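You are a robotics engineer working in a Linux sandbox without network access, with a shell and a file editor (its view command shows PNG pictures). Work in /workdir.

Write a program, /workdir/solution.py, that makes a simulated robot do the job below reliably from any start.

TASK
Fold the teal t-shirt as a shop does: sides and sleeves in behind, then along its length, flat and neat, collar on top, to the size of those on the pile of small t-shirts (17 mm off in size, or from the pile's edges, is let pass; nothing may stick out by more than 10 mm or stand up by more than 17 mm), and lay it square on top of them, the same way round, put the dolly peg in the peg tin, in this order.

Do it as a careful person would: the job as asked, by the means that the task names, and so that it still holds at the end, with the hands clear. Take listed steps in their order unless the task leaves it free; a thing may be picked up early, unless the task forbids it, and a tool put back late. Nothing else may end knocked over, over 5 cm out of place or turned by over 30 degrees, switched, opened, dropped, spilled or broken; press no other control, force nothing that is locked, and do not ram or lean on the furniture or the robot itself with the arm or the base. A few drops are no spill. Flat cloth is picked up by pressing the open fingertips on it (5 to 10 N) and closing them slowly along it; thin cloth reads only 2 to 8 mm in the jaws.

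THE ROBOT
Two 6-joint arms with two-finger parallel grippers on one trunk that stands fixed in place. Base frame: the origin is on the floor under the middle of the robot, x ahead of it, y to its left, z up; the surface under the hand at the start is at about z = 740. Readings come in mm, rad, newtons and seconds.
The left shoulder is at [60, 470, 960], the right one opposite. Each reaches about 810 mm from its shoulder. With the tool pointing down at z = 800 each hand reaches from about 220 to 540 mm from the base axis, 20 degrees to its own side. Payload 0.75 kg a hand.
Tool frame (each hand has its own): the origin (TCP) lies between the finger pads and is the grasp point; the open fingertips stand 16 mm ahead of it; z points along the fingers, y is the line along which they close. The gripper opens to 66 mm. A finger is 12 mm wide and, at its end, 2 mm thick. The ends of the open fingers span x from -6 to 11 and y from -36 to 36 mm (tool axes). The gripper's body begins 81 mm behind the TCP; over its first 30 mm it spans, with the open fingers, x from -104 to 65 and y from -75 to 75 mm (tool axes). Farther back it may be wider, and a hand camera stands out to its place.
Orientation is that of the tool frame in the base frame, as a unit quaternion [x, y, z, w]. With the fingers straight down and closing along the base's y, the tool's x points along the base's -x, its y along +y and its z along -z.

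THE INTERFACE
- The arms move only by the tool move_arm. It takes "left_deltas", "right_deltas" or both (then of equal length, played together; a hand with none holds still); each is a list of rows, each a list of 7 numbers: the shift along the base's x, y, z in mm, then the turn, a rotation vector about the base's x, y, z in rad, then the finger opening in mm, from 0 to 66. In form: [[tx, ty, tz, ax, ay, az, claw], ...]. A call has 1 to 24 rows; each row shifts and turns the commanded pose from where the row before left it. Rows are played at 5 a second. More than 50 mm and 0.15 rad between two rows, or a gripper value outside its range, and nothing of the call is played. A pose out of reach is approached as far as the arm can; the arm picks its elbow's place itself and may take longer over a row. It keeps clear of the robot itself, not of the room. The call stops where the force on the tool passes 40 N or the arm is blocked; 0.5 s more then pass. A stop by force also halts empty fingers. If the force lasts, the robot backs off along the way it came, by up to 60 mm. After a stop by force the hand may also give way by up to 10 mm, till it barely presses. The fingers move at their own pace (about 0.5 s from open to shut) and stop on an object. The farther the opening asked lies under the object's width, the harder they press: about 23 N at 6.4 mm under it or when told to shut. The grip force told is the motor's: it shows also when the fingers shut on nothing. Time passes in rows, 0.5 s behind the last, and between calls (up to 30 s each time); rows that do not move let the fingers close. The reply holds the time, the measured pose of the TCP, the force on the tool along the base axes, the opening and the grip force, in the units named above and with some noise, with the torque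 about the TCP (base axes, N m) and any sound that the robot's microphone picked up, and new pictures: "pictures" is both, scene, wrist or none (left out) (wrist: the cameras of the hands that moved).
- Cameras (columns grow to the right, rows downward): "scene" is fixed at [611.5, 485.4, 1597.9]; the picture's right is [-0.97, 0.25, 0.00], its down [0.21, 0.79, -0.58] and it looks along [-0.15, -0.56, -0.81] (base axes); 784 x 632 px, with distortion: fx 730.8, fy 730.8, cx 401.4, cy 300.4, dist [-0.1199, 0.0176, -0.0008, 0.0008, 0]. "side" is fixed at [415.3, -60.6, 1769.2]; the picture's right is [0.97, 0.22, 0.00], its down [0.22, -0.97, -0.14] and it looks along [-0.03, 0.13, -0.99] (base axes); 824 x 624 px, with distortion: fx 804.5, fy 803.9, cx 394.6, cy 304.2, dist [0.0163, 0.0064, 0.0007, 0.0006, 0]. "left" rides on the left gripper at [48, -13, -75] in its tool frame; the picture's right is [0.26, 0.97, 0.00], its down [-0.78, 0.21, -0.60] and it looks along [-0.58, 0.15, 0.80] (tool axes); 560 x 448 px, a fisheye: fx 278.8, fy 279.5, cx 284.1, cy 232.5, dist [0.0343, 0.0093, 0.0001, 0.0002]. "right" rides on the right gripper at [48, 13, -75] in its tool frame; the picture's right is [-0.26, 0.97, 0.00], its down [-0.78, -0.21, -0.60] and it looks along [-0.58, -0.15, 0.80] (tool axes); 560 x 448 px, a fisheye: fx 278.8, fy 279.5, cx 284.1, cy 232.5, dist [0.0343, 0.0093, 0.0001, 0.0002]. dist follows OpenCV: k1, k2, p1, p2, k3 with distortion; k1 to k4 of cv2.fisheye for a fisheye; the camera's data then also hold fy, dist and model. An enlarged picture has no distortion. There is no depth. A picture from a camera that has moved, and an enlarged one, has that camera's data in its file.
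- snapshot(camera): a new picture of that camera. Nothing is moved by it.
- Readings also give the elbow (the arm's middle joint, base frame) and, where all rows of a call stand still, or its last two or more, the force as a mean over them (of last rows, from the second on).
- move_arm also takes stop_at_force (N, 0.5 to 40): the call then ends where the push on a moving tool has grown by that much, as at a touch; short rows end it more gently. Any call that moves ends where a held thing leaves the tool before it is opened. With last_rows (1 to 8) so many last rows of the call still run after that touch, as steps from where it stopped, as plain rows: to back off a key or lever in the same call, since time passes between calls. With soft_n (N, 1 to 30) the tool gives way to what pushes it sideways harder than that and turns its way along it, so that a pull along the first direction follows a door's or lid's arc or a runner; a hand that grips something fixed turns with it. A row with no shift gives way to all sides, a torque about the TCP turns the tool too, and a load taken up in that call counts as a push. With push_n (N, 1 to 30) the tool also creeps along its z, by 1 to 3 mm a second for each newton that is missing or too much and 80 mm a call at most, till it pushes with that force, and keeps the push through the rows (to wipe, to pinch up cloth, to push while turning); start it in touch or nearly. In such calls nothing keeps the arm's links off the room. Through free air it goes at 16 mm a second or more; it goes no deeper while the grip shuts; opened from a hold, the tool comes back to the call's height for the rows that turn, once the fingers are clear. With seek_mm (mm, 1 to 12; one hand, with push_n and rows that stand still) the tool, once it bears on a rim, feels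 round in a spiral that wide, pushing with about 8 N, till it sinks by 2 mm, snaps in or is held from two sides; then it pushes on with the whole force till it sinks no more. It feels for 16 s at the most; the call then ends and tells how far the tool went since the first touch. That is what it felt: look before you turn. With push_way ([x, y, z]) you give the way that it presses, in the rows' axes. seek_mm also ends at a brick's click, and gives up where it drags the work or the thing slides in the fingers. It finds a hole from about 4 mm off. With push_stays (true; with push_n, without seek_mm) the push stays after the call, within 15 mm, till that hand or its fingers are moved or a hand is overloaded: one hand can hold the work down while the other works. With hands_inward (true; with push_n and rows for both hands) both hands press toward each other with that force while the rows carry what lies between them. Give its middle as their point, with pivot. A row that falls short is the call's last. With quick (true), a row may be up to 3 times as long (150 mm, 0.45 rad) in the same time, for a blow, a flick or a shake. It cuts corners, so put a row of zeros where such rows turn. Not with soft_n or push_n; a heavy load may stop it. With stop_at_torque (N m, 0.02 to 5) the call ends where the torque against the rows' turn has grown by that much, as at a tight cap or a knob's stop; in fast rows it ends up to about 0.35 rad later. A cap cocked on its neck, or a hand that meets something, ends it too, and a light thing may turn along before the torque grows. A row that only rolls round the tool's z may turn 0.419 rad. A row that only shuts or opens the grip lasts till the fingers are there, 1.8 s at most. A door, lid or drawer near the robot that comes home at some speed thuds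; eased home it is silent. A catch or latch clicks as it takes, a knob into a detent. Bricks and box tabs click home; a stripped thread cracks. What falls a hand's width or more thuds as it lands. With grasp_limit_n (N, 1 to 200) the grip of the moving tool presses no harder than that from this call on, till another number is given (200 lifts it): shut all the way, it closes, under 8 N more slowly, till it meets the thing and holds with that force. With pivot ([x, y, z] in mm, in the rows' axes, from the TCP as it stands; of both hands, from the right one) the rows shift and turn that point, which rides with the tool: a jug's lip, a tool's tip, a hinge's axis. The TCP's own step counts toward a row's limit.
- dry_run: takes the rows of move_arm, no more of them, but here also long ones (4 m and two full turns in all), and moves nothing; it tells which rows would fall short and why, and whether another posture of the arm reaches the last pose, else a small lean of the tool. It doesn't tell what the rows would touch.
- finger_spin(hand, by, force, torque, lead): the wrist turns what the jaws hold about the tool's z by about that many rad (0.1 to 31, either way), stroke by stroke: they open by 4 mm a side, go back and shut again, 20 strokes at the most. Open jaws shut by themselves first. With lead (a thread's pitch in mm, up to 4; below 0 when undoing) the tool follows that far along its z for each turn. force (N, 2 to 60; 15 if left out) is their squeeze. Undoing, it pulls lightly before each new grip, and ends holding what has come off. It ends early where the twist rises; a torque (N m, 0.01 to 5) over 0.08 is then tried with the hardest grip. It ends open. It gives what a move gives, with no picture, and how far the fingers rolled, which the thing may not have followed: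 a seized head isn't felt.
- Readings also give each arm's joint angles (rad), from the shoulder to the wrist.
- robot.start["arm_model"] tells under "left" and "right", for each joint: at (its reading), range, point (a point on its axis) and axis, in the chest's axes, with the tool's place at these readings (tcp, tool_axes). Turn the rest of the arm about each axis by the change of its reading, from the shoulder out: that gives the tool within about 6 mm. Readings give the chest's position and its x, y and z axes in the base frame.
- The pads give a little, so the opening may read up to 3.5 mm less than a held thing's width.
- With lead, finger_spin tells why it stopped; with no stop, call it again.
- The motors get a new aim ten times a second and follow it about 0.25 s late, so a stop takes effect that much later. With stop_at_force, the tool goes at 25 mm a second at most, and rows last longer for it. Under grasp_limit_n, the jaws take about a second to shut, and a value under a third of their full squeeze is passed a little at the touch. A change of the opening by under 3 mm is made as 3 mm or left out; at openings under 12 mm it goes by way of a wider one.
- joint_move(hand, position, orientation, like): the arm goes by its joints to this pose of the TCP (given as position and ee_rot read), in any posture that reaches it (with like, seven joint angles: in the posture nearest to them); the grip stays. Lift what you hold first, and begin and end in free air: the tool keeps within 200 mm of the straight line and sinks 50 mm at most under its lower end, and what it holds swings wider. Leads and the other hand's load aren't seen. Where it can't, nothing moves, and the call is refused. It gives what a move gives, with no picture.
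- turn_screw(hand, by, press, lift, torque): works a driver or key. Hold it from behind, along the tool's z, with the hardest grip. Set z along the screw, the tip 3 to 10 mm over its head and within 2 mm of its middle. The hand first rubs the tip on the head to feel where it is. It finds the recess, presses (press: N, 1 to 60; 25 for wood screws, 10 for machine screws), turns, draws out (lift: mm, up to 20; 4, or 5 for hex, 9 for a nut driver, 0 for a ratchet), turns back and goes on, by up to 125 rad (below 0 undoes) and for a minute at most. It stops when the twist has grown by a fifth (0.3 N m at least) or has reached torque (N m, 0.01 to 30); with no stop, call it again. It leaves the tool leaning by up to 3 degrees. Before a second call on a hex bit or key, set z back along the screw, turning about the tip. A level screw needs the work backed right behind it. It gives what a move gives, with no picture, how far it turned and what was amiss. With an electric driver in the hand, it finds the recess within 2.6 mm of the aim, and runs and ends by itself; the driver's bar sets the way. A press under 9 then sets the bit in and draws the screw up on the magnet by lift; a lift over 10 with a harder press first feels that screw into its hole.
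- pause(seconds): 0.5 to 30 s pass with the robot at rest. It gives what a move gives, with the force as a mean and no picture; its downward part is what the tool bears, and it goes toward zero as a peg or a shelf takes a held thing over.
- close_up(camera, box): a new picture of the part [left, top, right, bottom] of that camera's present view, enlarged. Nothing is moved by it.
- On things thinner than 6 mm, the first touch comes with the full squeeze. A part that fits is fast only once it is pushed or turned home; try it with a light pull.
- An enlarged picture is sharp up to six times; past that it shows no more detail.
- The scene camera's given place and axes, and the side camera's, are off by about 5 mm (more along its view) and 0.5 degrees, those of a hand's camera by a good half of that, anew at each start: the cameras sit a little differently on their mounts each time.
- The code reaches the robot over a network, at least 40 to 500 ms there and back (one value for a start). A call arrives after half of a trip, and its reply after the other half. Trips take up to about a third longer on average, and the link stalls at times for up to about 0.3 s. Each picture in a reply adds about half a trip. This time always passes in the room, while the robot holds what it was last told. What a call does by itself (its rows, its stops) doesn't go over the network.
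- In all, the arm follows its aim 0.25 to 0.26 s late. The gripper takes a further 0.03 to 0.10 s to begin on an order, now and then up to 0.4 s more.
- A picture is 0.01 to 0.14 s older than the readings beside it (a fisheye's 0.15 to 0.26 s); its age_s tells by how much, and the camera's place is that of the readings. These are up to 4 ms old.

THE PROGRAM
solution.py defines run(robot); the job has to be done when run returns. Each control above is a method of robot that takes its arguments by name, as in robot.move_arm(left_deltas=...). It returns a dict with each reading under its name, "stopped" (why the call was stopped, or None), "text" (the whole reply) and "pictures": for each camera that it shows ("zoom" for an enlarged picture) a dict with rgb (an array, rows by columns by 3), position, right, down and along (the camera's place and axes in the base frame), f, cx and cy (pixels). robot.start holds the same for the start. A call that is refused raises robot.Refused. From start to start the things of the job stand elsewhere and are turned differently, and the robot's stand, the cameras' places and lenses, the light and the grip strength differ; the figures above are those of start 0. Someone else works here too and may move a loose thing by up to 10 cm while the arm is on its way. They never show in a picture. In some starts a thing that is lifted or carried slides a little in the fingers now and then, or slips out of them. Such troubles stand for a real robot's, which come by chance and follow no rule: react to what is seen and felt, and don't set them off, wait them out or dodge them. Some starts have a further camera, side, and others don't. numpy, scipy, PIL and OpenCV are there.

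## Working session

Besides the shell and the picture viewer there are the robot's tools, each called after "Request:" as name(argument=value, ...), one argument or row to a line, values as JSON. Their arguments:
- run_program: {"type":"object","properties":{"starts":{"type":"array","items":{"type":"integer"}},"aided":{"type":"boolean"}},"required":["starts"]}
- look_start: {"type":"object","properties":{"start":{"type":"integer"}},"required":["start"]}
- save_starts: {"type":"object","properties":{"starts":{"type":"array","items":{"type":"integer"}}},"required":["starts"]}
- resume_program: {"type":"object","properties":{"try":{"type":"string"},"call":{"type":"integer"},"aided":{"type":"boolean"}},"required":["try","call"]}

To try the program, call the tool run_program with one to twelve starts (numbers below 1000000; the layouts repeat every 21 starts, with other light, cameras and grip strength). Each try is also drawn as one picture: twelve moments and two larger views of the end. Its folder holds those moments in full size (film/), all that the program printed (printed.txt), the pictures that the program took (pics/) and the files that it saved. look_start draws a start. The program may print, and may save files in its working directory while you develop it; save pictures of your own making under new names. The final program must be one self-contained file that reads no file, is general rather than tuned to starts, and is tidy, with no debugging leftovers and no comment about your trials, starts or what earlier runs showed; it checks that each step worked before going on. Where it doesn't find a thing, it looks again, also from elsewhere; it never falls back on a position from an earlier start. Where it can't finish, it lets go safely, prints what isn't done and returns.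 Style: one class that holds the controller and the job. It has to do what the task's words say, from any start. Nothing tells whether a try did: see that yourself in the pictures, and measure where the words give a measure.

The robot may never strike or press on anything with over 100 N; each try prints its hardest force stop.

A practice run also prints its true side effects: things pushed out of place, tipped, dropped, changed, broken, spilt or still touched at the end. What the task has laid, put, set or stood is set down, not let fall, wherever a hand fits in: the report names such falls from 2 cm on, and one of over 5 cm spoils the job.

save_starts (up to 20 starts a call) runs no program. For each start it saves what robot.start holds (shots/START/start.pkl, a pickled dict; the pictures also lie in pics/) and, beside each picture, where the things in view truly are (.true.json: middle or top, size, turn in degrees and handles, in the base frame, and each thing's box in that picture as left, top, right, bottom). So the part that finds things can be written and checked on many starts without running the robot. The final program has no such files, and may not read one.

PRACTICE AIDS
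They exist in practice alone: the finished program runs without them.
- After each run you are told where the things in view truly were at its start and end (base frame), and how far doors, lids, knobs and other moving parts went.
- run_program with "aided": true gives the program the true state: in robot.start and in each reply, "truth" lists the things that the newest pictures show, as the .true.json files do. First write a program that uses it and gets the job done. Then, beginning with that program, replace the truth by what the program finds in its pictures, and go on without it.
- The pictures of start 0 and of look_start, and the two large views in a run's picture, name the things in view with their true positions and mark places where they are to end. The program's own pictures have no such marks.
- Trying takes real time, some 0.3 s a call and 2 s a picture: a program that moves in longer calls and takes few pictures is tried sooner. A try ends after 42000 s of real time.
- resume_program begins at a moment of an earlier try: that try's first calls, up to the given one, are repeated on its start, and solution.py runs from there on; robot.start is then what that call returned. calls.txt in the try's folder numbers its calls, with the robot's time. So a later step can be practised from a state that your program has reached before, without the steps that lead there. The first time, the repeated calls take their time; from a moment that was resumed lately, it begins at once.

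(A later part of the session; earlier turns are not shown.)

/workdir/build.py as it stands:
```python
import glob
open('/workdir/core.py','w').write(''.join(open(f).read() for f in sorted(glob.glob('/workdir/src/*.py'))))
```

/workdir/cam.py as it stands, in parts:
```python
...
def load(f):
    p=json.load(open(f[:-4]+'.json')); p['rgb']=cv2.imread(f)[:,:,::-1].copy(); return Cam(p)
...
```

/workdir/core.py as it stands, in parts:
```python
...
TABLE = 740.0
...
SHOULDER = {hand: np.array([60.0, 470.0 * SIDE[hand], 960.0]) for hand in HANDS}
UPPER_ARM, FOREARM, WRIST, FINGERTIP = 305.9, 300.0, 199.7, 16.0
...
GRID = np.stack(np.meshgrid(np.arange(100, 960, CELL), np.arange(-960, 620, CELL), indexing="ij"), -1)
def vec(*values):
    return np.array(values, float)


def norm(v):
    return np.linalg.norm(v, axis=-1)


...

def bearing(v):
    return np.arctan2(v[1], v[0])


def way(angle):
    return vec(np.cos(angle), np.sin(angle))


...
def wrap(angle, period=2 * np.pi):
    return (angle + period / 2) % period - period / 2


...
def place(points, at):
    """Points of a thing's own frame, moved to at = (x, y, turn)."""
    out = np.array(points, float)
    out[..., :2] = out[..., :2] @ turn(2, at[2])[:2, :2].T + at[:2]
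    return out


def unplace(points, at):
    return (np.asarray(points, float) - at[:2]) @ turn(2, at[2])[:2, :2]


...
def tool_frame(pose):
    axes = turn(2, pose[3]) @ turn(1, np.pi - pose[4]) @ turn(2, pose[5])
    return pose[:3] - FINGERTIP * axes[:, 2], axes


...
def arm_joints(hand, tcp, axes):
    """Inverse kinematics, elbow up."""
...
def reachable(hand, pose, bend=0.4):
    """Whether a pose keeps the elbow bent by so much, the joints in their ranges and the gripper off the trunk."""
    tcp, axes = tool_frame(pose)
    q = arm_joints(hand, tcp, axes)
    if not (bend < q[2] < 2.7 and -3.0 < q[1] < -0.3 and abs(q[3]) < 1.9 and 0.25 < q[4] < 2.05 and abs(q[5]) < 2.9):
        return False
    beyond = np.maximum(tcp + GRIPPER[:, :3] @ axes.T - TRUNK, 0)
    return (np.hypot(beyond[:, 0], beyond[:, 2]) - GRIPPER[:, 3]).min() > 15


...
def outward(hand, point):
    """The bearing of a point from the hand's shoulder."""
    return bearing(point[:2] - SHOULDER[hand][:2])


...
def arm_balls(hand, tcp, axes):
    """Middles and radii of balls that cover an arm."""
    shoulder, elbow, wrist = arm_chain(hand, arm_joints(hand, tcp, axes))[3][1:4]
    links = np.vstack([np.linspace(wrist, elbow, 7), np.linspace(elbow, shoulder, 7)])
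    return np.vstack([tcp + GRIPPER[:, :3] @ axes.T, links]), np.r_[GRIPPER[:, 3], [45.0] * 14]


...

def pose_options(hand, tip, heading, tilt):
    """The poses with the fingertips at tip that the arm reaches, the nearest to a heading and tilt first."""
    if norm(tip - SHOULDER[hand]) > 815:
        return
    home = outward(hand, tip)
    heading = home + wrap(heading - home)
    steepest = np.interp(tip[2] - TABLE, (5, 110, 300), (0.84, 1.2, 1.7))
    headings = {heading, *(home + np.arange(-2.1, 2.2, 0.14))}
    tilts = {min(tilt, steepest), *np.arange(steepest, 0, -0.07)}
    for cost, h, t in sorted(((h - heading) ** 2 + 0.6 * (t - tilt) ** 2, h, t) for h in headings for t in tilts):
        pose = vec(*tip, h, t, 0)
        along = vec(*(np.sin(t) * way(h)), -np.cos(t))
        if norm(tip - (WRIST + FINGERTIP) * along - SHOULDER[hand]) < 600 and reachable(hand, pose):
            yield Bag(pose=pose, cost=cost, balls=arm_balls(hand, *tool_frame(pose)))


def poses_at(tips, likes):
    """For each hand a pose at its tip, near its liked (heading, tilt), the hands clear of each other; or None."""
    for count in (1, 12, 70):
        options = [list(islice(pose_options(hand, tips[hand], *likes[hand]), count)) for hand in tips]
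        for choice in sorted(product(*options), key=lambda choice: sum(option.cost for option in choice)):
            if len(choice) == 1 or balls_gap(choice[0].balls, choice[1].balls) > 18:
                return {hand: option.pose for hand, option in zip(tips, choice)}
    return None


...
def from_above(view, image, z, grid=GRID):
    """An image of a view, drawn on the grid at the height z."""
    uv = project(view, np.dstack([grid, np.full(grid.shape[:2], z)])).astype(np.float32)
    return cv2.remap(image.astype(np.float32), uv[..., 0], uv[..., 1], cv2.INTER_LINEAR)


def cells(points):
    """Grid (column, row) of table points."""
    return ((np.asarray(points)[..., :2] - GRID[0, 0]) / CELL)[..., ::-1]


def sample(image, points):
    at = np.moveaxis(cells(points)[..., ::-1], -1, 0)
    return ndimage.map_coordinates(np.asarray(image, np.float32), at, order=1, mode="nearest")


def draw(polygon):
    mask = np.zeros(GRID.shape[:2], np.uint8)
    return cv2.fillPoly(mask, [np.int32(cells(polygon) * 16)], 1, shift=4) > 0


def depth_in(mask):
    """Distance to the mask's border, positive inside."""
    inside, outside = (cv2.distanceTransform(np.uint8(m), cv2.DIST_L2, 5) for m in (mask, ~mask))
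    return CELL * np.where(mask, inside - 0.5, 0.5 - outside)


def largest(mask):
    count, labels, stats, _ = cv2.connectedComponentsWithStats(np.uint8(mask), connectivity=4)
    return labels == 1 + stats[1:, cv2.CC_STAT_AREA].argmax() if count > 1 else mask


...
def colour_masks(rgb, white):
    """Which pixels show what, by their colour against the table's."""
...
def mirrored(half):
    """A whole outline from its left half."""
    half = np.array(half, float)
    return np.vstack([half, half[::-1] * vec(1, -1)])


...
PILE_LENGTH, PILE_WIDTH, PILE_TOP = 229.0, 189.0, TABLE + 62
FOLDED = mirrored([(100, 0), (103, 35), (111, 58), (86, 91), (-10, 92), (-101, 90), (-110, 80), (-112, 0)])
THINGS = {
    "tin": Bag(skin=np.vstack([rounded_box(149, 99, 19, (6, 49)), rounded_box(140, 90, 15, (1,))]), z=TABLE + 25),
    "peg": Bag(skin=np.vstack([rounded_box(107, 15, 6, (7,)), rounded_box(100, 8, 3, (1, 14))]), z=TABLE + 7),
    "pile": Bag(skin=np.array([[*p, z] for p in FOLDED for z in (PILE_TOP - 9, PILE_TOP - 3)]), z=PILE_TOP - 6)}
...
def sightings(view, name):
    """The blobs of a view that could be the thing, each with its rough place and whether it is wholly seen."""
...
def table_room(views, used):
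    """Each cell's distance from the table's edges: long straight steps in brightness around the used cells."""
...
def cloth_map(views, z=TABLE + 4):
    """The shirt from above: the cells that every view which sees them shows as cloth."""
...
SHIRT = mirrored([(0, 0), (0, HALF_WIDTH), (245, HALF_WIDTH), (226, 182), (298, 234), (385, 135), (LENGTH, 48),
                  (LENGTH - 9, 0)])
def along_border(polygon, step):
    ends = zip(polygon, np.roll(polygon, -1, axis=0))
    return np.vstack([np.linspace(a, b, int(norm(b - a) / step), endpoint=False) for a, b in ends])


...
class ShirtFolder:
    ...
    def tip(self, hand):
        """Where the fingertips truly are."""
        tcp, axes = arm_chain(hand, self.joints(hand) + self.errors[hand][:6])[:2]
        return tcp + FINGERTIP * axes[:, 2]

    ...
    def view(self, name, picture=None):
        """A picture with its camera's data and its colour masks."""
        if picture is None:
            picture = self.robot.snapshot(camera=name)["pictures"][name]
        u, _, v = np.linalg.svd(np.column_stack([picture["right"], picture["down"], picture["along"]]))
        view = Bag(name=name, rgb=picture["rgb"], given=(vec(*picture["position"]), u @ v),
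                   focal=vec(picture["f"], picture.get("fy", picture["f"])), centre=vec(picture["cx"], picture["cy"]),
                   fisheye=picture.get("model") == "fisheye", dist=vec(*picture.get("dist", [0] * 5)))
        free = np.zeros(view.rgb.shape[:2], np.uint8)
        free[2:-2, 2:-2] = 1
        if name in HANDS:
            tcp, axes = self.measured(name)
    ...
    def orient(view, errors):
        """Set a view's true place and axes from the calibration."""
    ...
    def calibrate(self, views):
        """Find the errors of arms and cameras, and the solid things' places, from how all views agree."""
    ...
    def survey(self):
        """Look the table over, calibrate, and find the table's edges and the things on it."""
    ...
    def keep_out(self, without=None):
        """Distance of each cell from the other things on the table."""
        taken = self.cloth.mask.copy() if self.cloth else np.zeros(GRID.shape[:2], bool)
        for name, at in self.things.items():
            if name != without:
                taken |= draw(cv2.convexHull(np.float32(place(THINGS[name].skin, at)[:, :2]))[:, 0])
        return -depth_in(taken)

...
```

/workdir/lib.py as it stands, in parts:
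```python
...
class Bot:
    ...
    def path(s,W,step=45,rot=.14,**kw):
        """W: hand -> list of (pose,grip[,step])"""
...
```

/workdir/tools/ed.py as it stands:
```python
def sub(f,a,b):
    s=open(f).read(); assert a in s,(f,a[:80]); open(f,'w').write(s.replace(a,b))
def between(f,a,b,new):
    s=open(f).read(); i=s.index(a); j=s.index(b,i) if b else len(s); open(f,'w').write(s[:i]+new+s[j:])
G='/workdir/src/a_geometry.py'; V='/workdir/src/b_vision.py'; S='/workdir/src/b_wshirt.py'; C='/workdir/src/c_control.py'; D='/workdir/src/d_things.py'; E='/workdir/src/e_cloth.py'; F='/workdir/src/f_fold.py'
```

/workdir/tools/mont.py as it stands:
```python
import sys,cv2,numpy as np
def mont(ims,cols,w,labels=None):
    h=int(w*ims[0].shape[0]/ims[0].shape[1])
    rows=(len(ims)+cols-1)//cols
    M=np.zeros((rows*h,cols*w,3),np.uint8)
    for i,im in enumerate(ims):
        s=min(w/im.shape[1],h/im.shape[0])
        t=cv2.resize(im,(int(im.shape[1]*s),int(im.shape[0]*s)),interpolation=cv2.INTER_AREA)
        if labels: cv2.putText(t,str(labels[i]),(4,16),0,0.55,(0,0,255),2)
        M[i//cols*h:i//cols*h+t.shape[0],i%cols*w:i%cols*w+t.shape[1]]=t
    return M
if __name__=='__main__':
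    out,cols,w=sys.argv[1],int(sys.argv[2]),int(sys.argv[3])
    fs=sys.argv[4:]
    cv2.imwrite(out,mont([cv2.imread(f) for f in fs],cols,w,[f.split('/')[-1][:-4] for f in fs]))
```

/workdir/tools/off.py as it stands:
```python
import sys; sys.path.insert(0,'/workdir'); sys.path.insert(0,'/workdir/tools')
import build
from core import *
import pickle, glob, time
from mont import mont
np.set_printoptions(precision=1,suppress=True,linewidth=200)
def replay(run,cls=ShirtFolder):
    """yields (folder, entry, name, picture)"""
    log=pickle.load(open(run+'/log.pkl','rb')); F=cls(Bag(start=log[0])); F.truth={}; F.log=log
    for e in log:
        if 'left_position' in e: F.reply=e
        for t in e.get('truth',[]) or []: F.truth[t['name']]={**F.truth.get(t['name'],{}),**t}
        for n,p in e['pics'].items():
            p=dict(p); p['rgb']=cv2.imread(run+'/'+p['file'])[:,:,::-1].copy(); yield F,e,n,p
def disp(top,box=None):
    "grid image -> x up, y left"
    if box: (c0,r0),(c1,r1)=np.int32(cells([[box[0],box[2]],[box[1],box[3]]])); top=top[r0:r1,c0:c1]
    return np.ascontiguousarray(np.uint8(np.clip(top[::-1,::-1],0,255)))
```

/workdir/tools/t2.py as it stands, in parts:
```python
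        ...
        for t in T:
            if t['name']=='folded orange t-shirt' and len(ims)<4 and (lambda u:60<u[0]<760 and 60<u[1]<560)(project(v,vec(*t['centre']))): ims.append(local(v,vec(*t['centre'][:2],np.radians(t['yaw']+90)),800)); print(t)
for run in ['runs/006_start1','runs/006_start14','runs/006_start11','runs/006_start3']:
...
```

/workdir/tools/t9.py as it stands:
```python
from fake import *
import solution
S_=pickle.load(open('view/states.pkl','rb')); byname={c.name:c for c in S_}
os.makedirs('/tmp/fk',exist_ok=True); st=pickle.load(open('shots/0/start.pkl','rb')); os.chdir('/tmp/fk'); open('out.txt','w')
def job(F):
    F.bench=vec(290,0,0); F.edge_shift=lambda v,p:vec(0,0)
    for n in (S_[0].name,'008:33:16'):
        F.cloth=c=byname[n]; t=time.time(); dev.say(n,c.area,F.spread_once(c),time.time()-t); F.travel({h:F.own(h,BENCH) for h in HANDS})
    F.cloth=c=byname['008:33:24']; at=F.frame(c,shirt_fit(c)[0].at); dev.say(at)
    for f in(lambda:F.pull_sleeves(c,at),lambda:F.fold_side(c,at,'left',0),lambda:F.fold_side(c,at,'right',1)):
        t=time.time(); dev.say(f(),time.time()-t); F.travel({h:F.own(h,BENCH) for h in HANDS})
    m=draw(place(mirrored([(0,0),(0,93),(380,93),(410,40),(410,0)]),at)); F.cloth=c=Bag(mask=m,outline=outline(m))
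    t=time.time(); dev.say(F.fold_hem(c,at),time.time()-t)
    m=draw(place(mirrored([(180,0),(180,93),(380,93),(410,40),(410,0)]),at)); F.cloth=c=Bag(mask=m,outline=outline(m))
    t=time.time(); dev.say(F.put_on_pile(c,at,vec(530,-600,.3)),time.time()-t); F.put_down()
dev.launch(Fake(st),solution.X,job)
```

```bash
cd /workdir && cat > t12.py <<'E'
import sys; sys.path.insert(0,'tools')
from off import *
data=[]
for run in sorted(glob.glob('runs/014_start*'))+sorted(glob.glob('runs/013_start*')):
    last=None
    for F,e,n,p in replay(run):
        if 'errors' in e: F.errors=e['errors']
        t=F.truth.get('folded orange t-shirt')
        if n not in F.white: F.view(n,p)
        if n!='right' or t is None or e['n']<12 or e['call'][0]!='snapshot': continue
        if norm(vec(*e['right_position'][:2])-t['centre'][:2])>330 or e['right_position'][2]<1000: continue
        v=F.view(n,p)
        s=[s for s in sightings(v,'pile') if s.whole]
        if not s: continue
        if not abs(F.errors['right']).sum(): F.errors=F.log[-1].get('errors',F.errors); F.orient(v,F.errors)
        tr=[vec(*F.truth[f'folded {c} t-shirt']['centre'][:2],np.radians(F.truth[f'folded {c} t-shirt']['yaw']+90)) for c in('orange','grey','yellow') if f'folded {c} t-shirt' in F.truth]
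        v.masks=None; data.append(Bag(run=run,n=e['n'],view=v,truth=tr,white=F.white[n]))
    print(run,len(data))
data=data[::2]
pickle.dump(data,open('piles.pkl','wb'))
ims=[]
for d in data[::max(1,len(data)//24)][:24]:
    g=np.stack(np.meshgrid(np.arange(170,-170,-1.),np.arange(170,-170,-1.),indexing='ij'),-1)
    im=np.uint8(np.clip(from_above(d.view,d.view.rgb,PILE_TOP-4,place(g,d.truth[0])),0,255))[:,:,::-1].copy()
    cv2.polylines(im,[np.int32(170-FOLDED[:,::-1])],True,(255,0,0),1); cv2.putText(im,f"{d.run[5:]} {d.n}",(3,14),0,.45,(0,0,200),1); ims.append(im)
cv2.imwrite('a.png',mont(ims,6,300))
E
rm -f a.png; time python t12.py | tail -3
```

```text
Traceback (most recent call last):
  File "/workdir/t12.py", line 11, in <module>
    if norm(vec(*e['right_position'][:2])-t['centre'][:2])>330 or e['right_position'][2]<1000: continue
                 ~^^^^^^^^^^^^^^^^^^
KeyError: 'right_position'

real	0m1.025s
user	0m0.791s
sys	0m0.150s
```

View /workdir/a.png

```text
The path /workdir/a.png does not exist. Please provide a valid path.
```

```bash
cd /workdir && sed -i "s/e\['right_position'\]/F.reply['right_position']/g" t12.py && time python t12.py | tail -3
```

```text
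runs/013_start7 142
runs/013_start8 143
runs/013_start9 144
real	0m13.238s
user	0m11.818s
sys	0m1.241s
```

View /workdir/a.png

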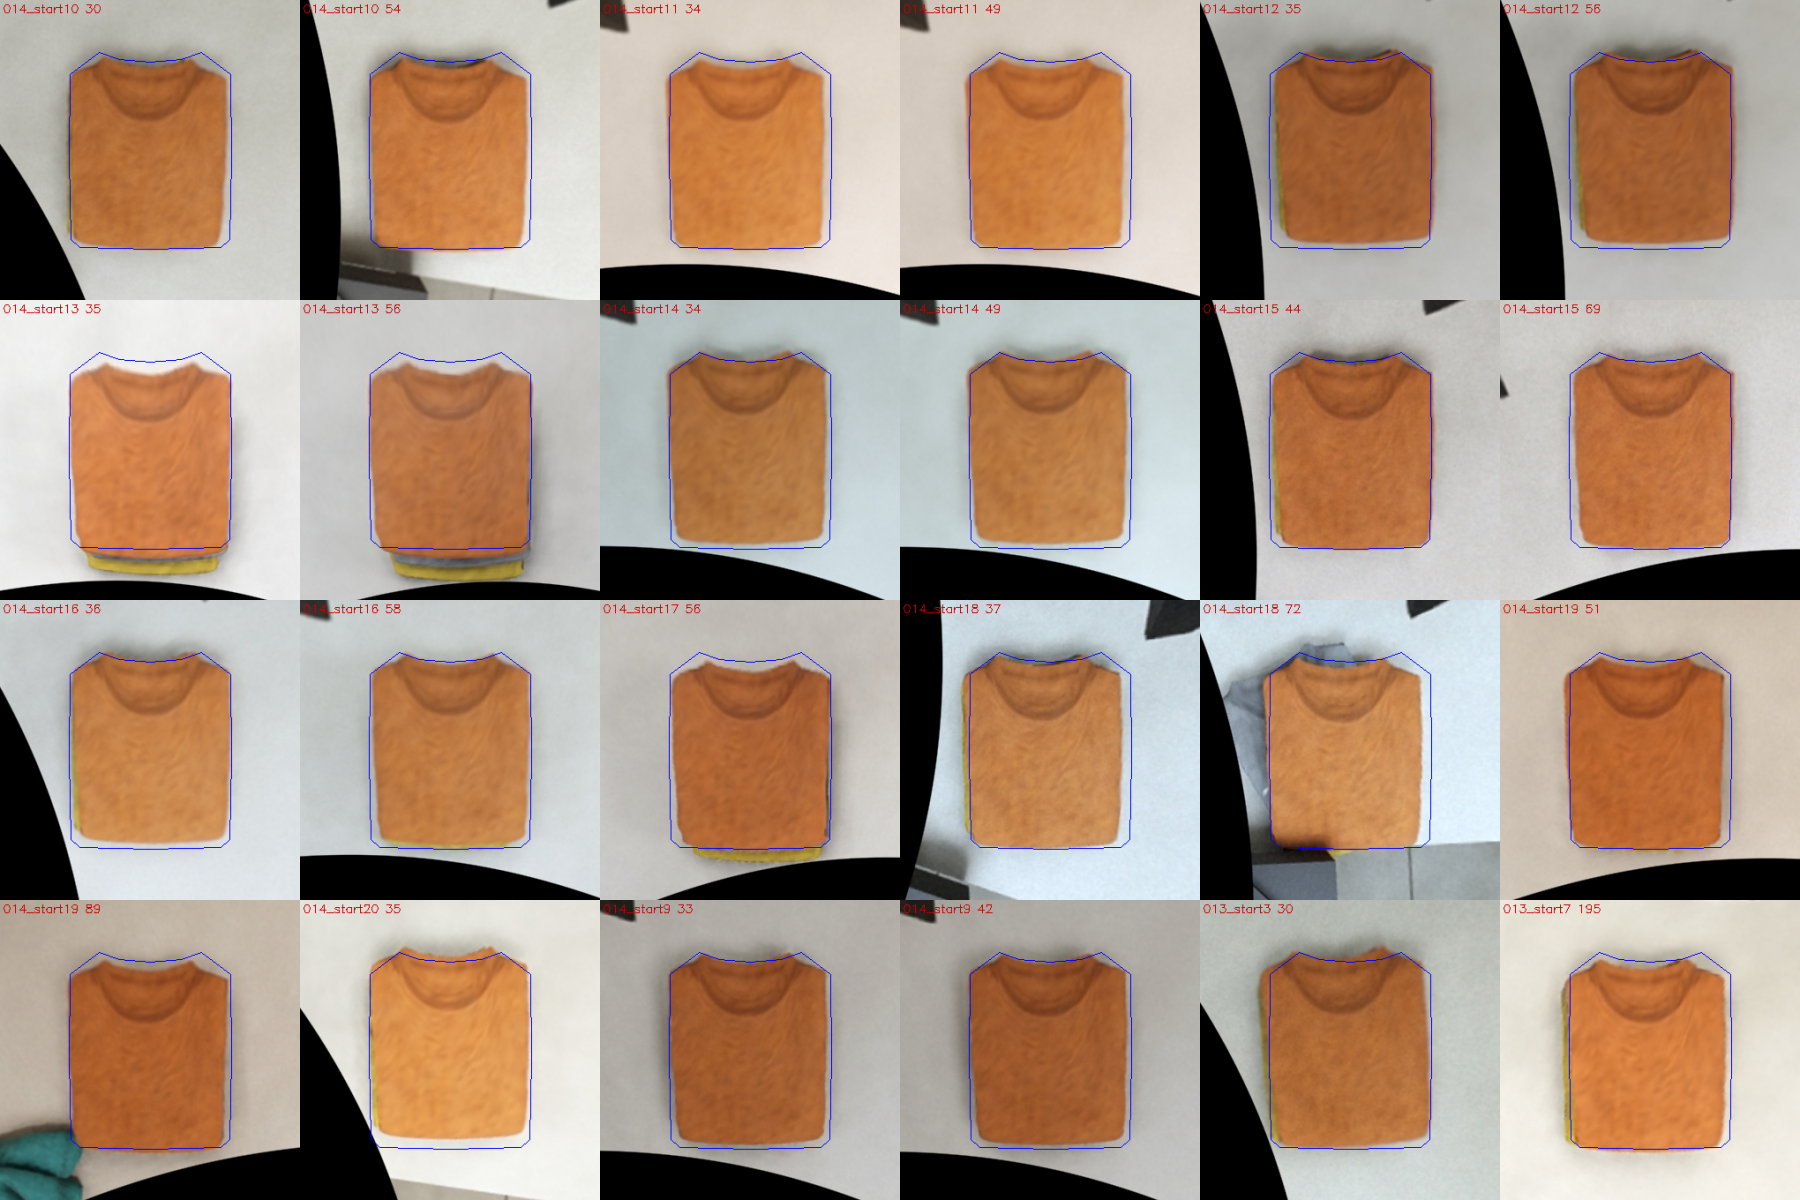

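```bash
cd /workdir && cat > t13.py <<'E'
import sys; sys.path.insert(0,'tools')
from off import *
data=pickle.load(open('piles.pkl','rb'))
F2=mirrored([(97,0),(101,32),(108,50),(90,89),(-10,89),(-100,84),(-106,76),(-108,0)])
def settle(depth,polygon,at):
    border=along_border(polygon,6)
    return least_squares(lambda at: sample(depth,place(border,at)),at,loss='soft_l1',f_scale=2,x_scale=(1,1,.01),diff_step=None).x
g=np.stack(np.meshgrid(np.arange(130,-130,-1.),np.arange(130,-130,-1.),indexing='ij'),-1)
M=0;B=0;errs=[]
for d in data:
    v=d.view; v.masks=colour_masks(v.rgb,d.white)
    z=PILE_TOP-9
    m=largest(from_above(v,v.masks.pile,z)>.5); at=settle(depth_in(ndimage.binary_fill_holes(m)),F2,d.truth[0]+vec(4,4,.05))
    errs.append(at-d.truth[0]); M=M+from_above(v,v.masks.pile,z,place(g,at)); b=from_above(v,v.masks.val,z,place(g,at)); B=B+b/np.median(b[100:200,80:180])
errs=np.array(errs); errs[:,2]=np.degrees(errs[:,2]); print(errs.mean(0),errs.std(0),abs(errs).max(0))
M/=len(data);B/=len(data)
im=np.dstack([np.uint8(np.clip((B-.7)*600,0,255))]*3); im=cv2.resize(im,None,fx=3,fy=3)
c=max(cv2.findContours(np.uint8(cv2.resize(M,None,fx=3,fy=3)>.5),0,1)[0],key=len); cv2.polylines(im,[c],True,(0,0,255),1)
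cv2.polylines(im,[np.int32((130-F2[:,::-1])*3)],True,(255,0,0),1)
arc=np.array([(100-56*np.cos(a),54*np.sin(a)) for a in np.linspace(-1.2,1.2,13)])
for p in arc: cv2.circle(im,np.int32((130-p[::-1])*3).tolist(),3,(0,255,0),-1)
cv2.imwrite('a.png',im)
E
rm -f a.png; python t13.py
```

```text
[-1.   0.4  0.9] [5.  4.9 0.7] [11.5 16.6  4.6]
```

View /workdir/a.png

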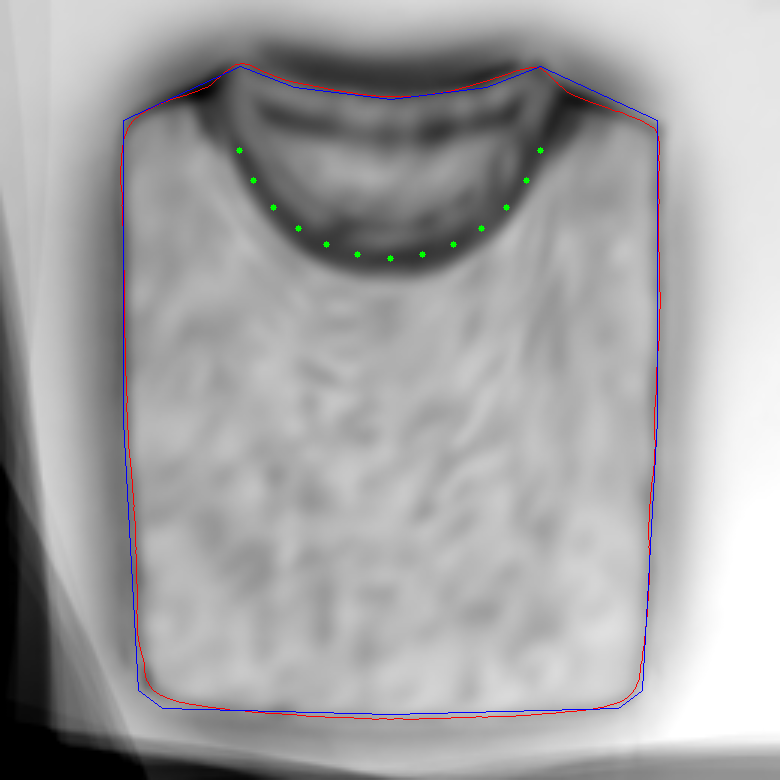

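```bash
cd /workdir && cat > t14.py <<'E'
import sys; sys.path.insert(0,'tools')
from off import *
L={}
for k in range(21):
    if k>=9:
        s=pickle.load(open(f'runs/014_start{k}/survey.pkl','rb'))
    else:
        views=[]
        run=f'runs/013_start{k}'
        for F,e,n,p in replay(run):
            if e['n']==0: continue
            if e['call'][0]=='snapshot' and e['n']<32 and len(views)<16: views.append(F.view(n,p))
            if e['n']>=28: break
        F.calibrate(views); F.cloth=cloth_map(views[:8]); room=table_room(views,F.keep_out()<0); F.cloth.views=None
        s=Bag(room=room,things=F.things,cloth=F.cloth)
    import json
    tj=glob.glob(f'shots/{k}/**/*.true.json',recursive=True); T={}
    for f in tj:
        j=json.load(open(f)); 
        for t in (j if isinstance(j,list) else j.get('things',j.get('truth',[]))): T[t['name']]=t
    s.truth=T
    p=s.things['pile']; p[2]=wrap(p[2],np.pi)
    s.room=np.float32(s.room); L[k]=s
pickle.dump(L,open('layouts.pkl','wb'))
ims=[]
for k,s in L.items():
    im=np.full((*GRID.shape[:2],3),90,np.uint8); im[s.room>0]=235; im[s.cloth.mask]=(140,140,0)
    for n,c in(('tin',(0,0,200)),('peg',(0,160,220)),('pile',(0,120,255))):
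        im[draw(cv2.convexHull(np.float32(place(THINGS[n].skin,s.things[n])[:,:2]))[:,0])]=c
    cv2.polylines(im,[np.int32(cells(place(SHIRT,vec(280,0,0))))],True,(255,0,0),2)
    im=disp(im); cv2.putText(im,str(k),(10,50),0,1.6,(0,0,255),3); ims.append(im)
    e=[next((x for x in range(150,500,2) if sample(s.room,np.array([[x,y]],float))[0]>0),None) for y in(150,-150,-400)]
    print(k,e,s.cloth.centre.round(),s.things['pile'][:2].round(),round(np.degrees(s.things['pile'][2])))
cv2.imwrite('a.png',mont(ims,4,470))
E
rm -f a.png; time python t14.py
```

```text
0 [282, 282, 284] [ 544. -141.] [ 527. -535.] 26
1 [220, 222, 222] [ 393. -357.] [ 365. -684.] -4
2 [232, 234, 234] [ 387. -319.] [ 365. -731.] -28
3 [280, 282, 282] [ 492. -305.] [ 548. -650.] 29
4 [224, 222, 220] [ 439. -165.] [ 460. -585.] 25
5 [228, 228, 230] [ 335. -168.] [ 508. -670.] 24
6 [226, 224, 222] [ 489. -133.] [ 531. -505.] -20
7 [268, 270, 270] [516. -89.] [ 499. -620.] 26
8 [274, 272, 268] [ 551. -114.] [ 535. -686.] 4
9 [228, 228, 230] [ 478. -225.] [ 512. -641.] -27
10 [228, 230, 230] [ 402. -198.] [ 372. -622.] 21
11 [224, 222, 218] [ 503. -184.] [ 486. -647.] -8
12 [232, 232, 234] [408. -38.] [ 524. -570.] 22
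13 [202, 384, None] [510.  46.] [ 725. -253.] 40
14 [226, 226, 228] [ 500. -238.] [ 432. -632.] 8
15 [226, 224, 222] [ 408. -176.] [ 453. -594.] 16
16 [234, 230, 228] [ 493. -256.] [ 431. -753.] 24
17 [274, 276, 276] [ 545. -213.] [ 606. -603.] 21
18 [228, 226, 224] [ 448. -185.] [ 360. -629.] 23
19 [218, 220, 220] [ 432. -155.] [ 535. -494.] 6
20 [230, 230, 232] [ 416. -265.] [ 350. -707.] 6
real	0m40.630s
user	0m46.802s
sys	0m2.705s
```

View /workdir/a.png

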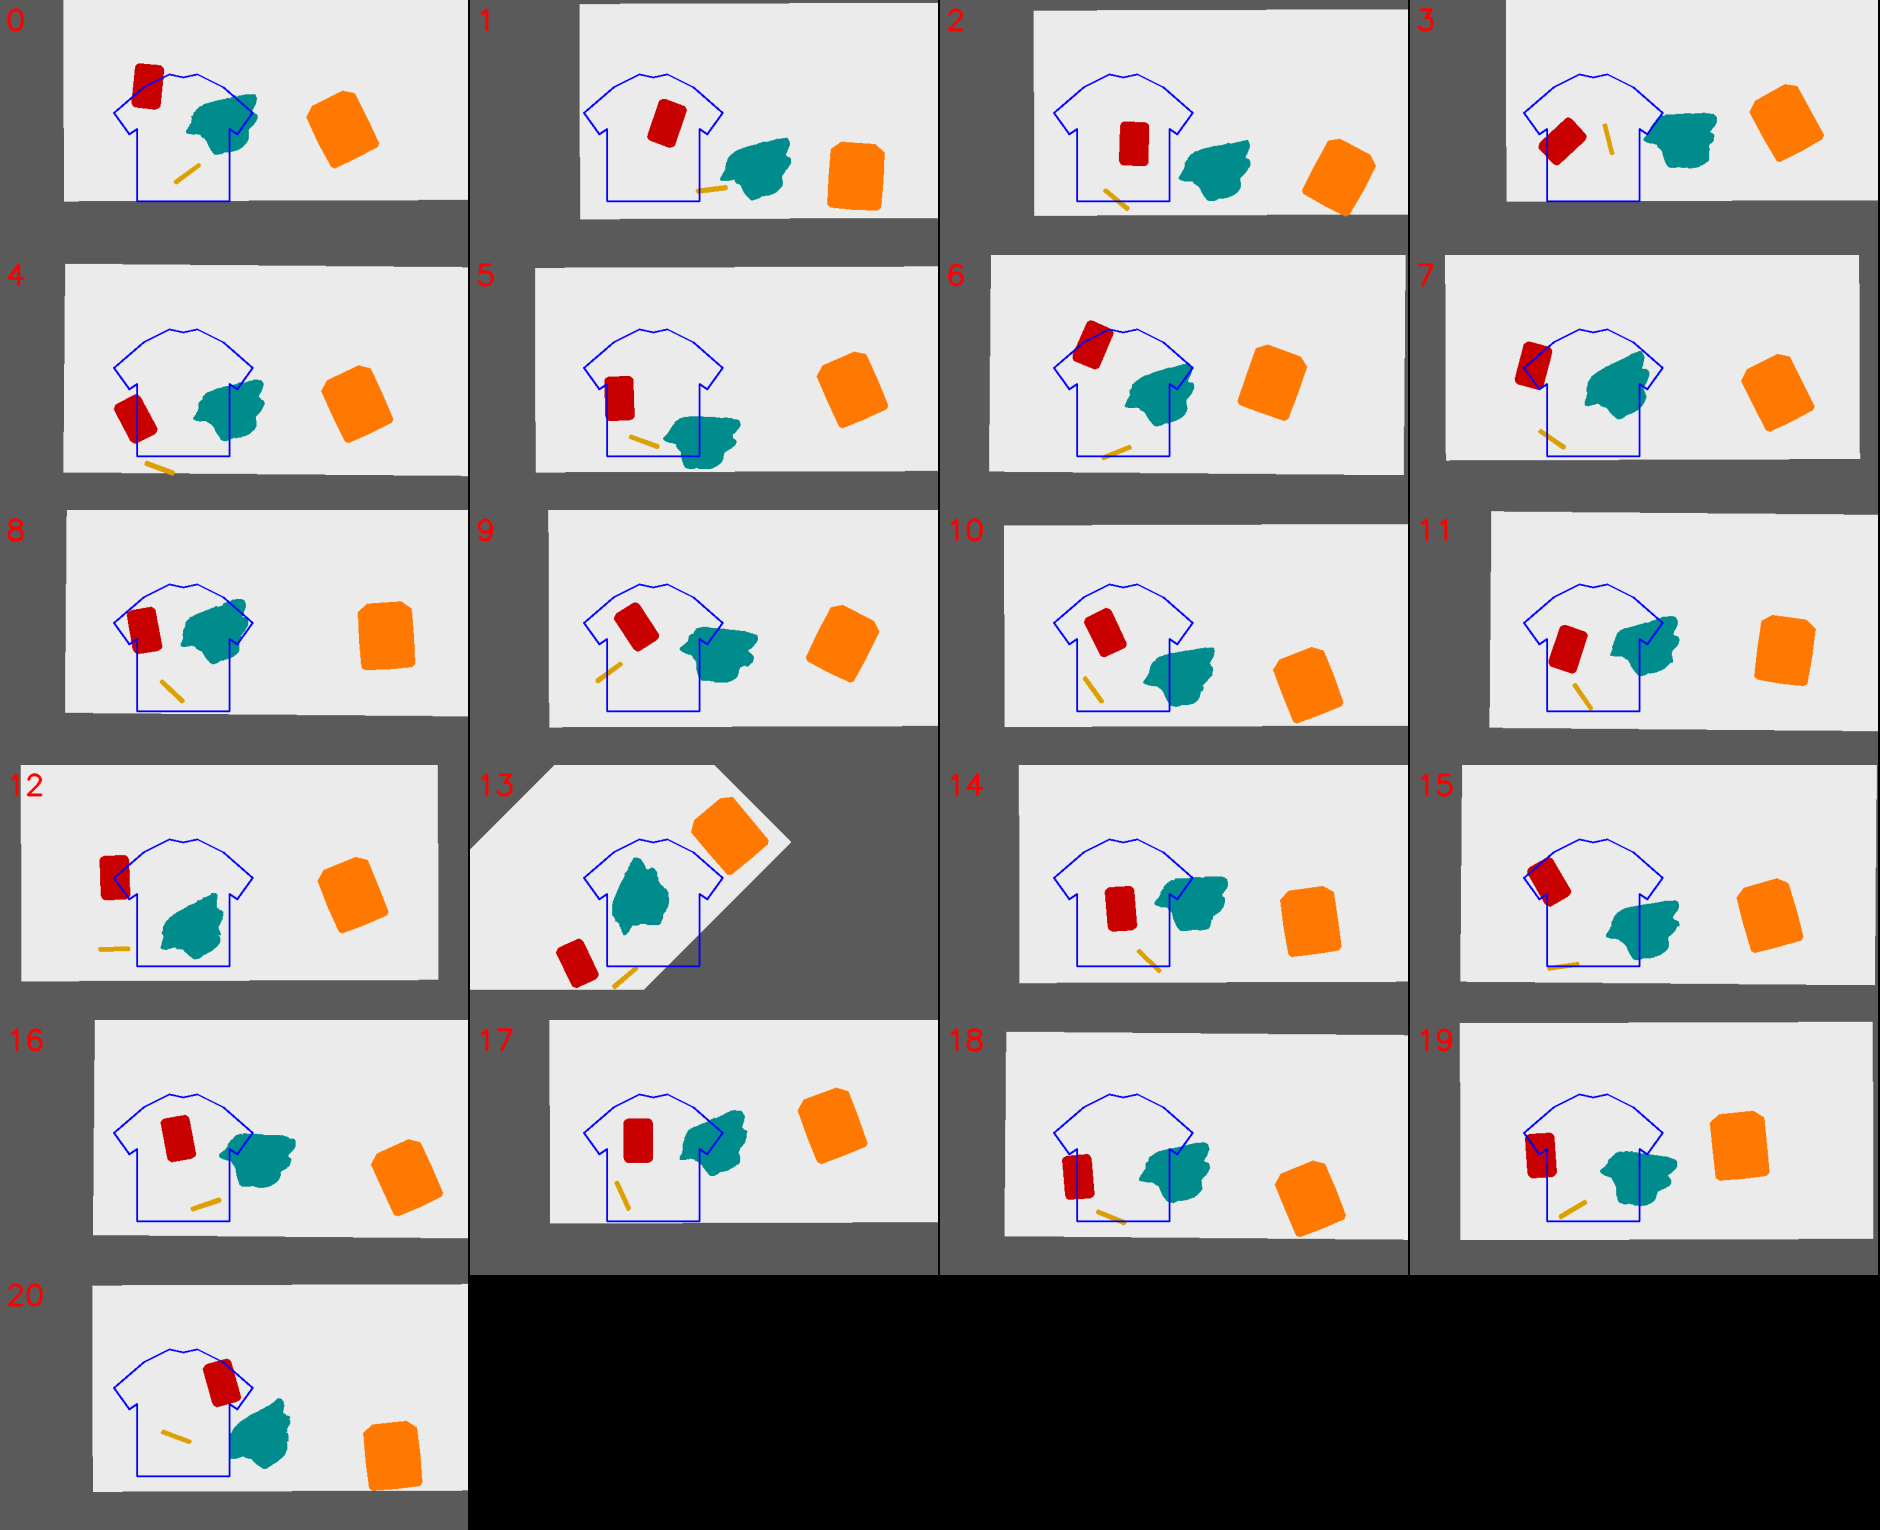

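```bash
cd /workdir && cp -r src src_old13 && python - <<'E'
import sys; sys.path.insert(0,'tools')
from ed import *
sub(G,'''def way(angle):
    return vec(np.cos(angle), np.sin(angle))
''','''def way(angle):
    return np.stack([np.cos(angle), np.sin(angle)], -1)
''')
sub(G,'''def bearing(v):
    return np.arctan2(v[1], v[0])
''','''def bearing(v):
    return np.arctan2(v[..., 1], v[..., 0])
''')
sub(G,'''def unplace(points, at):''','''def place_all(points, places):
    """Points of a thing's own frame at each of many places."""
    x, y = np.asarray(points, float).T[:2, :, None]
    return places[:, None, :2] + x * way(places[:, 2:]) + y * way(places[:, 2:] + np.pi / 2)


def unplace(points, at):''')
sub(G,"0.25 < q[4] < 2.05","0.33 < q[4] < 2.1")
sub(G,"return bearing(point[:2] - SHOULDER[hand][:2])","return bearing(point[..., :2] - SHOULDER[hand][:2])")
between(G,"def pose_options(","def poses_at(",'''def pose_options(hand, tip, heading, tilt):
    """The poses with the fingertips at tip that the arm reaches, best first: near a heading and tilt, the elbow bent."""
    home = outward(hand, tip)
    heading = home + wrap(heading - home)
    steepest = np.interp(tip[2] - TABLE, (5, 110, 300), (0.84, 1.2, 1.6))
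    leans = np.array(list(product([heading, *(home + np.arange(-2.1, 2.2, 0.14))],
                                  [min(tilt, steepest), *np.arange(steepest, -0.1, -0.06)])))
    along = np.c_[np.sin(leans[:, 1:]) * way(leans[:, 0]), -np.cos(leans[:, 1])]
    stretch = norm(tip - (WRIST + FINGERTIP) * along - SHOULDER[hand])
    costs = (leans - (heading, tilt)) ** 2 @ (1, 0.6) + (np.maximum(stretch - 560, 0) / 50) ** 2
    for i in np.argsort(costs):
        pose = vec(*tip, *leans[i], 0)
        if stretch[i] < 600 and reachable(hand, pose):
            yield Bag(pose=pose, cost=costs[i], balls=arm_balls(hand, *tool_frame(pose)))


''')
E
cat > t15.py <<'E'
import sys; sys.path.insert(0,'tools')
from off import *
print('     '+''.join('|' if i%6==0 else ' ' for i in range(37)))
for r in range(200,720,25):
    s=''
    for d in np.radians(np.arange(-180,181,10)):
        p=vec(60+r,-470,748); a=reachable('right',vec(*p,d,.35,0),.55); b=reachable('right',vec(*p,wrap(d+np.pi),-.35,0),.55)
        s+=' +-#'[a+2*b]
    print(r,' '+s)
for z in(380,400,440):
  for x in range(690,760,10):
    p=poses_at({'left':vec(x,140,744+z)},{'left':(0,.3)})
    if p: print(z,x,p['left'][3:5].round(2).tolist(),arm_joints('left',*tool_frame(p['left'])).round(2).tolist())
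E
python t15.py
```

```text
     |     |     |     |     |     |     |
200  ----#####                   #####----
225  ----########++         ++########----
250  ---##########+         +##########---
275  ---###########         ###########---
300  ---###########         ###########---
325  ---###########         ###########---
350  ---############       ############---
375  ---############       ############---
400  ---#############     #############---
425  --##############     ##############--
450  --###############   ###############--
475  --################+################--
500  --################+################--
525        ############+############      
550          ##########+##########        
575            ########+########          
600              ######+######            
625                ####+####              
650                                       
675                                       
700                                       
380 690 [-0.2, 1.24] [-0.59, -0.77, 0.71, 0.75, 0.55, -0.8]
380 700 [-0.2, 1.3] [-0.59, -0.75, 0.71, 0.87, 0.5, -0.92]
380 710 [-0.33, 1.3] [-0.53, -0.75, 0.7, 0.54, 0.37, -0.56]
380 720 [-0.32, 1.3] [-0.52, -0.7, 0.62, 0.5, 0.4, -0.51]
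380 730 [-0.32, 1.36] [-0.51, -0.67, 0.61, 0.61, 0.33, -0.63]
380 740 [-0.31, 1.36] [-0.51, -0.62, 0.51, 0.54, 0.37, -0.55]
380 750 [-0.17, 1.54] [-0.55, -0.55, 0.51, 1.4, 0.39, -1.4]
400 690 [-0.2, 1.3] [-0.59, -0.79, 0.71, 0.82, 0.52, -0.86]
400 700 [-0.2, 1.36] [-0.59, -0.76, 0.7, 0.96, 0.47, -0.99]
400 710 [-0.33, 1.36] [-0.53, -0.76, 0.7, 0.62, 0.33, -0.64]
400 720 [-0.32, 1.36] [-0.52, -0.71, 0.62, 0.56, 0.36, -0.58]
400 730 [-0.32, 1.36] [-0.51, -0.66, 0.52, 0.51, 0.4, -0.51]
400 740 [-0.31, 1.42] [-0.51, -0.63, 0.5, 0.62, 0.34, -0.62]
400 750 [-0.17, 1.6] [-0.55, -0.55, 0.48, 1.49, 0.39, -1.48]
440 690 [-0.34, 1.36] [-0.54, -0.83, 0.69, 0.51, 0.41, -0.52]
440 700 [-0.34, 1.42] [-0.53, -0.81, 0.69, 0.63, 0.34, -0.64]
440 710 [-0.33, 1.42] [-0.53, -0.76, 0.6, 0.58, 0.36, -0.58]
440 720 [-0.32, 1.42] [-0.52, -0.7, 0.51, 0.52, 0.4, -0.52]
440 730 [-0.32, 1.48] [-0.51, -0.67, 0.49, 0.63, 0.33, -0.62]
440 740 [-0.17, 1.6] [-0.56, -0.58, 0.41, 1.25, 0.41, -1.21]
```

```bash
cd /workdir && ls runs/0*/m[0-9]*.pkl | cut -d/ -f2 | cut -c1-3 | uniq -c; python - <<'E'
import sys; sys.path.insert(0,'tools')
from off import *
for f in ['runs/013_start4/m168.pkl','runs/013_start7/m076.pkl','runs/013_start0/m173.pkl']:
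    c=pickle.load(open(f,'rb')); print(c.truth)
E
cat fake.py t9.py
```

```text
     72 013
{'name': 'teal t-shirt', 'centre': [438.0, -32.0, 745.0], 'corners': [[552.0, -265.0, 756.0], [624.0, 39.0, 759.0], [476.0, 212.0, 751.0], [268.0, -194.0, 744.0]], 'top_z': 770.0, 'own_corners': [[281.0, -187.0, 745.0], [290.0, 67.0, 761.0], [509.0, 216.0, 747.0], [546.0, -263.0, 752.0]], 'lies_open': 0.81, 'neck': [617.0, -14.0, 742.0]}
{'name': 'teal t-shirt', 'centre': [361.0, 10.0, 727.0], 'corners': [[486.0, -195.0, 742.0], [603.0, 73.0, 744.0], [385.0, 208.0, 750.0], [250.0, -152.0, 704.0]], 'top_z': 771.0, 'own_corners': [[484.0, -184.0, 742.0], [603.0, 73.0, 744.0], [403.0, 162.0, 762.0], [264.0, -152.0, 616.0]], 'lies_open': 0.68, 'neck': [239.0, 91.0, 652.0]}
{'name': 'teal t-shirt', 'centre': [380.0, 11.0, 746.0], 'corners': [[270.0, -244.0, 753.0], [561.0, -124.0, 749.0], [497.0, 164.0, 742.0], [292.0, 258.0, 746.0]], 'top_z': 764.0, 'own_corners': [[278.0, -240.0, 759.0], [444.0, -18.0, 748.0], [304.0, 260.0, 753.0], [564.0, -113.0, 751.0]], 'lies_open': 0.66, 'neck': [504.0, 127.0, 742.0]}cat: fake.py: No such file or directory
cat: t9.py: No such file or directory
```

```bash
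cd /workdir && ls . tools | tr '\n' ' '; cat tools/fake.py tools/t9.py; cat tools/mont.py
```

```text
.: __pycache__ a.png b.png build.py cam.py core.py dev.py layouts.pkl lib.py pics piles.pkl runs shots solution.py src src_old13 start0 t12.py t13.py t14.py t15.py tools view  tools: cal1.py cal2.py cal3.py ed.py fake.py fmask.py fric.py fric2.py fric3.py lookopt.py maps.py mont.py off.py seq.py t1.py t10.py t11.py t2.py t3.py t4.py t5.py t6.py t7.py t8.py t9.py """dry test of a job against a fake robot that follows its commands and replays pictures"""
from off import *
import dev,os
class Fake:
    class Refused(Exception): pass
    def __init__(s,start): 
        s.start=start; s.state={k:v for k,v in start.items() if k!='pictures'}; s.t=0
        s.cmd={h:[vec(*start[h+'_position']),Rotation.from_quat(start[h+'_ee_rot']).as_matrix()] for h in HANDS}
    def move_arm(s,**kw):
        for h in HANDS:
            R=kw.get(h+'_deltas')
            if R is None: continue
            assert 1<=len(R)<=24
            for r in R:
                assert norm(r[:3])<=50 and norm(r[3:6])<=.15 and 0<=r[6]<=66,r
                s.cmd[h]=[s.cmd[h][0]+r[:3],Rotation.from_rotvec(r[3:6]).as_matrix()@s.cmd[h][1]]
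            q=arm_joints(h,*s.cmd[h]); p,A=arm_chain(h,q-joint_lag(h,q,np.zeros(6)))[:2]
            s.state.update({h+'_position':list(p),h+'_ee_rot':list(Rotation.from_matrix(A).as_quat()),h+'_finger_gap':max(R[-1][6],3),h+'_wrist_force':[0,0,12]}); n=len(R)
        s.t+=n*.2+.5; s.state.update(time_s=round(s.t,1),stopped=None,text='')
        return dict(s.state)
    def snapshot(s,camera): return {'pictures':{camera:s.start['pictures'][camera]}}
from fake import *
import solution
S_=pickle.load(open('view/states.pkl','rb')); byname={c.name:c for c in S_}
os.makedirs('/tmp/fk',exist_ok=True); st=pickle.load(open('shots/0/start.pkl','rb')); os.chdir('/tmp/fk'); open('out.txt','w')
def job(F):
    F.bench=vec(290,0,0); F.edge_shift=lambda v,p:vec(0,0)
    for n in (S_[0].name,'008:33:16'):
        F.cloth=c=byname[n]; t=time.time(); dev.say(n,c.area,F.spread_once(c),time.time()-t); F.travel({h:F.own(h,BENCH) for h in HANDS})
    F.cloth=c=byname['008:33:24']; at=F.frame(c,shirt_fit(c)[0].at); dev.say(at)
    for f in(lambda:F.pull_sleeves(c,at),lambda:F.fold_side(c,at,'left',0),lambda:F.fold_side(c,at,'right',1)):
        t=time.time(); dev.say(f(),time.time()-t); F.travel({h:F.own(h,BENCH) for h in HANDS})
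    m=draw(place(mirrored([(0,0),(0,93),(380,93),(410,40),(410,0)]),at)); F.cloth=c=Bag(mask=m,outline=outline(m))
    t=time.time(); dev.say(F.fold_hem(c,at),time.time()-t)
    m=draw(place(mirrored([(180,0),(180,93),(380,93),(410,40),(410,0)]),at)); F.cloth=c=Bag(mask=m,outline=outline(m))
    t=time.time(); dev.say(F.put_on_pile(c,at,vec(530,-600,.3)),time.time()-t); F.put_down()
dev.launch(Fake(st),solution.X,job)
import sys,cv2,numpy as np
def mont(ims,cols,w,labels=None):
    h=int(w*ims[0].shape[0]/ims[0].shape[1])
    rows=(len(ims)+cols-1)//cols
    M=np.zeros((rows*h,cols*w,3),np.uint8)
    for i,im in enumerate(ims):
        s=min(w/im.shape[1],h/im.shape[0])
        t=cv2.resize(im,(int(im.shape[1]*s),int(im.shape[0]*s)),interpolation=cv2.INTER_AREA)
        if labels: cv2.putText(t,str(labels[i]),(4,16),0,0.55,(0,0,255),2)
        M[i//cols*h:i//cols*h+t.shape[0],i%cols*w:i%cols*w+t.shape[1]]=t
    return M
if __name__=='__main__':
    out,cols,w=sys.argv[1],int(sys.argv[2]),int(sys.argv[3])
    fs=sys.argv[4:]
    cv2.imwrite(out,mont([cv2.imread(f) for f in fs],cols,w,[f.split('/')[-1][:-4] for f in fs]))
```

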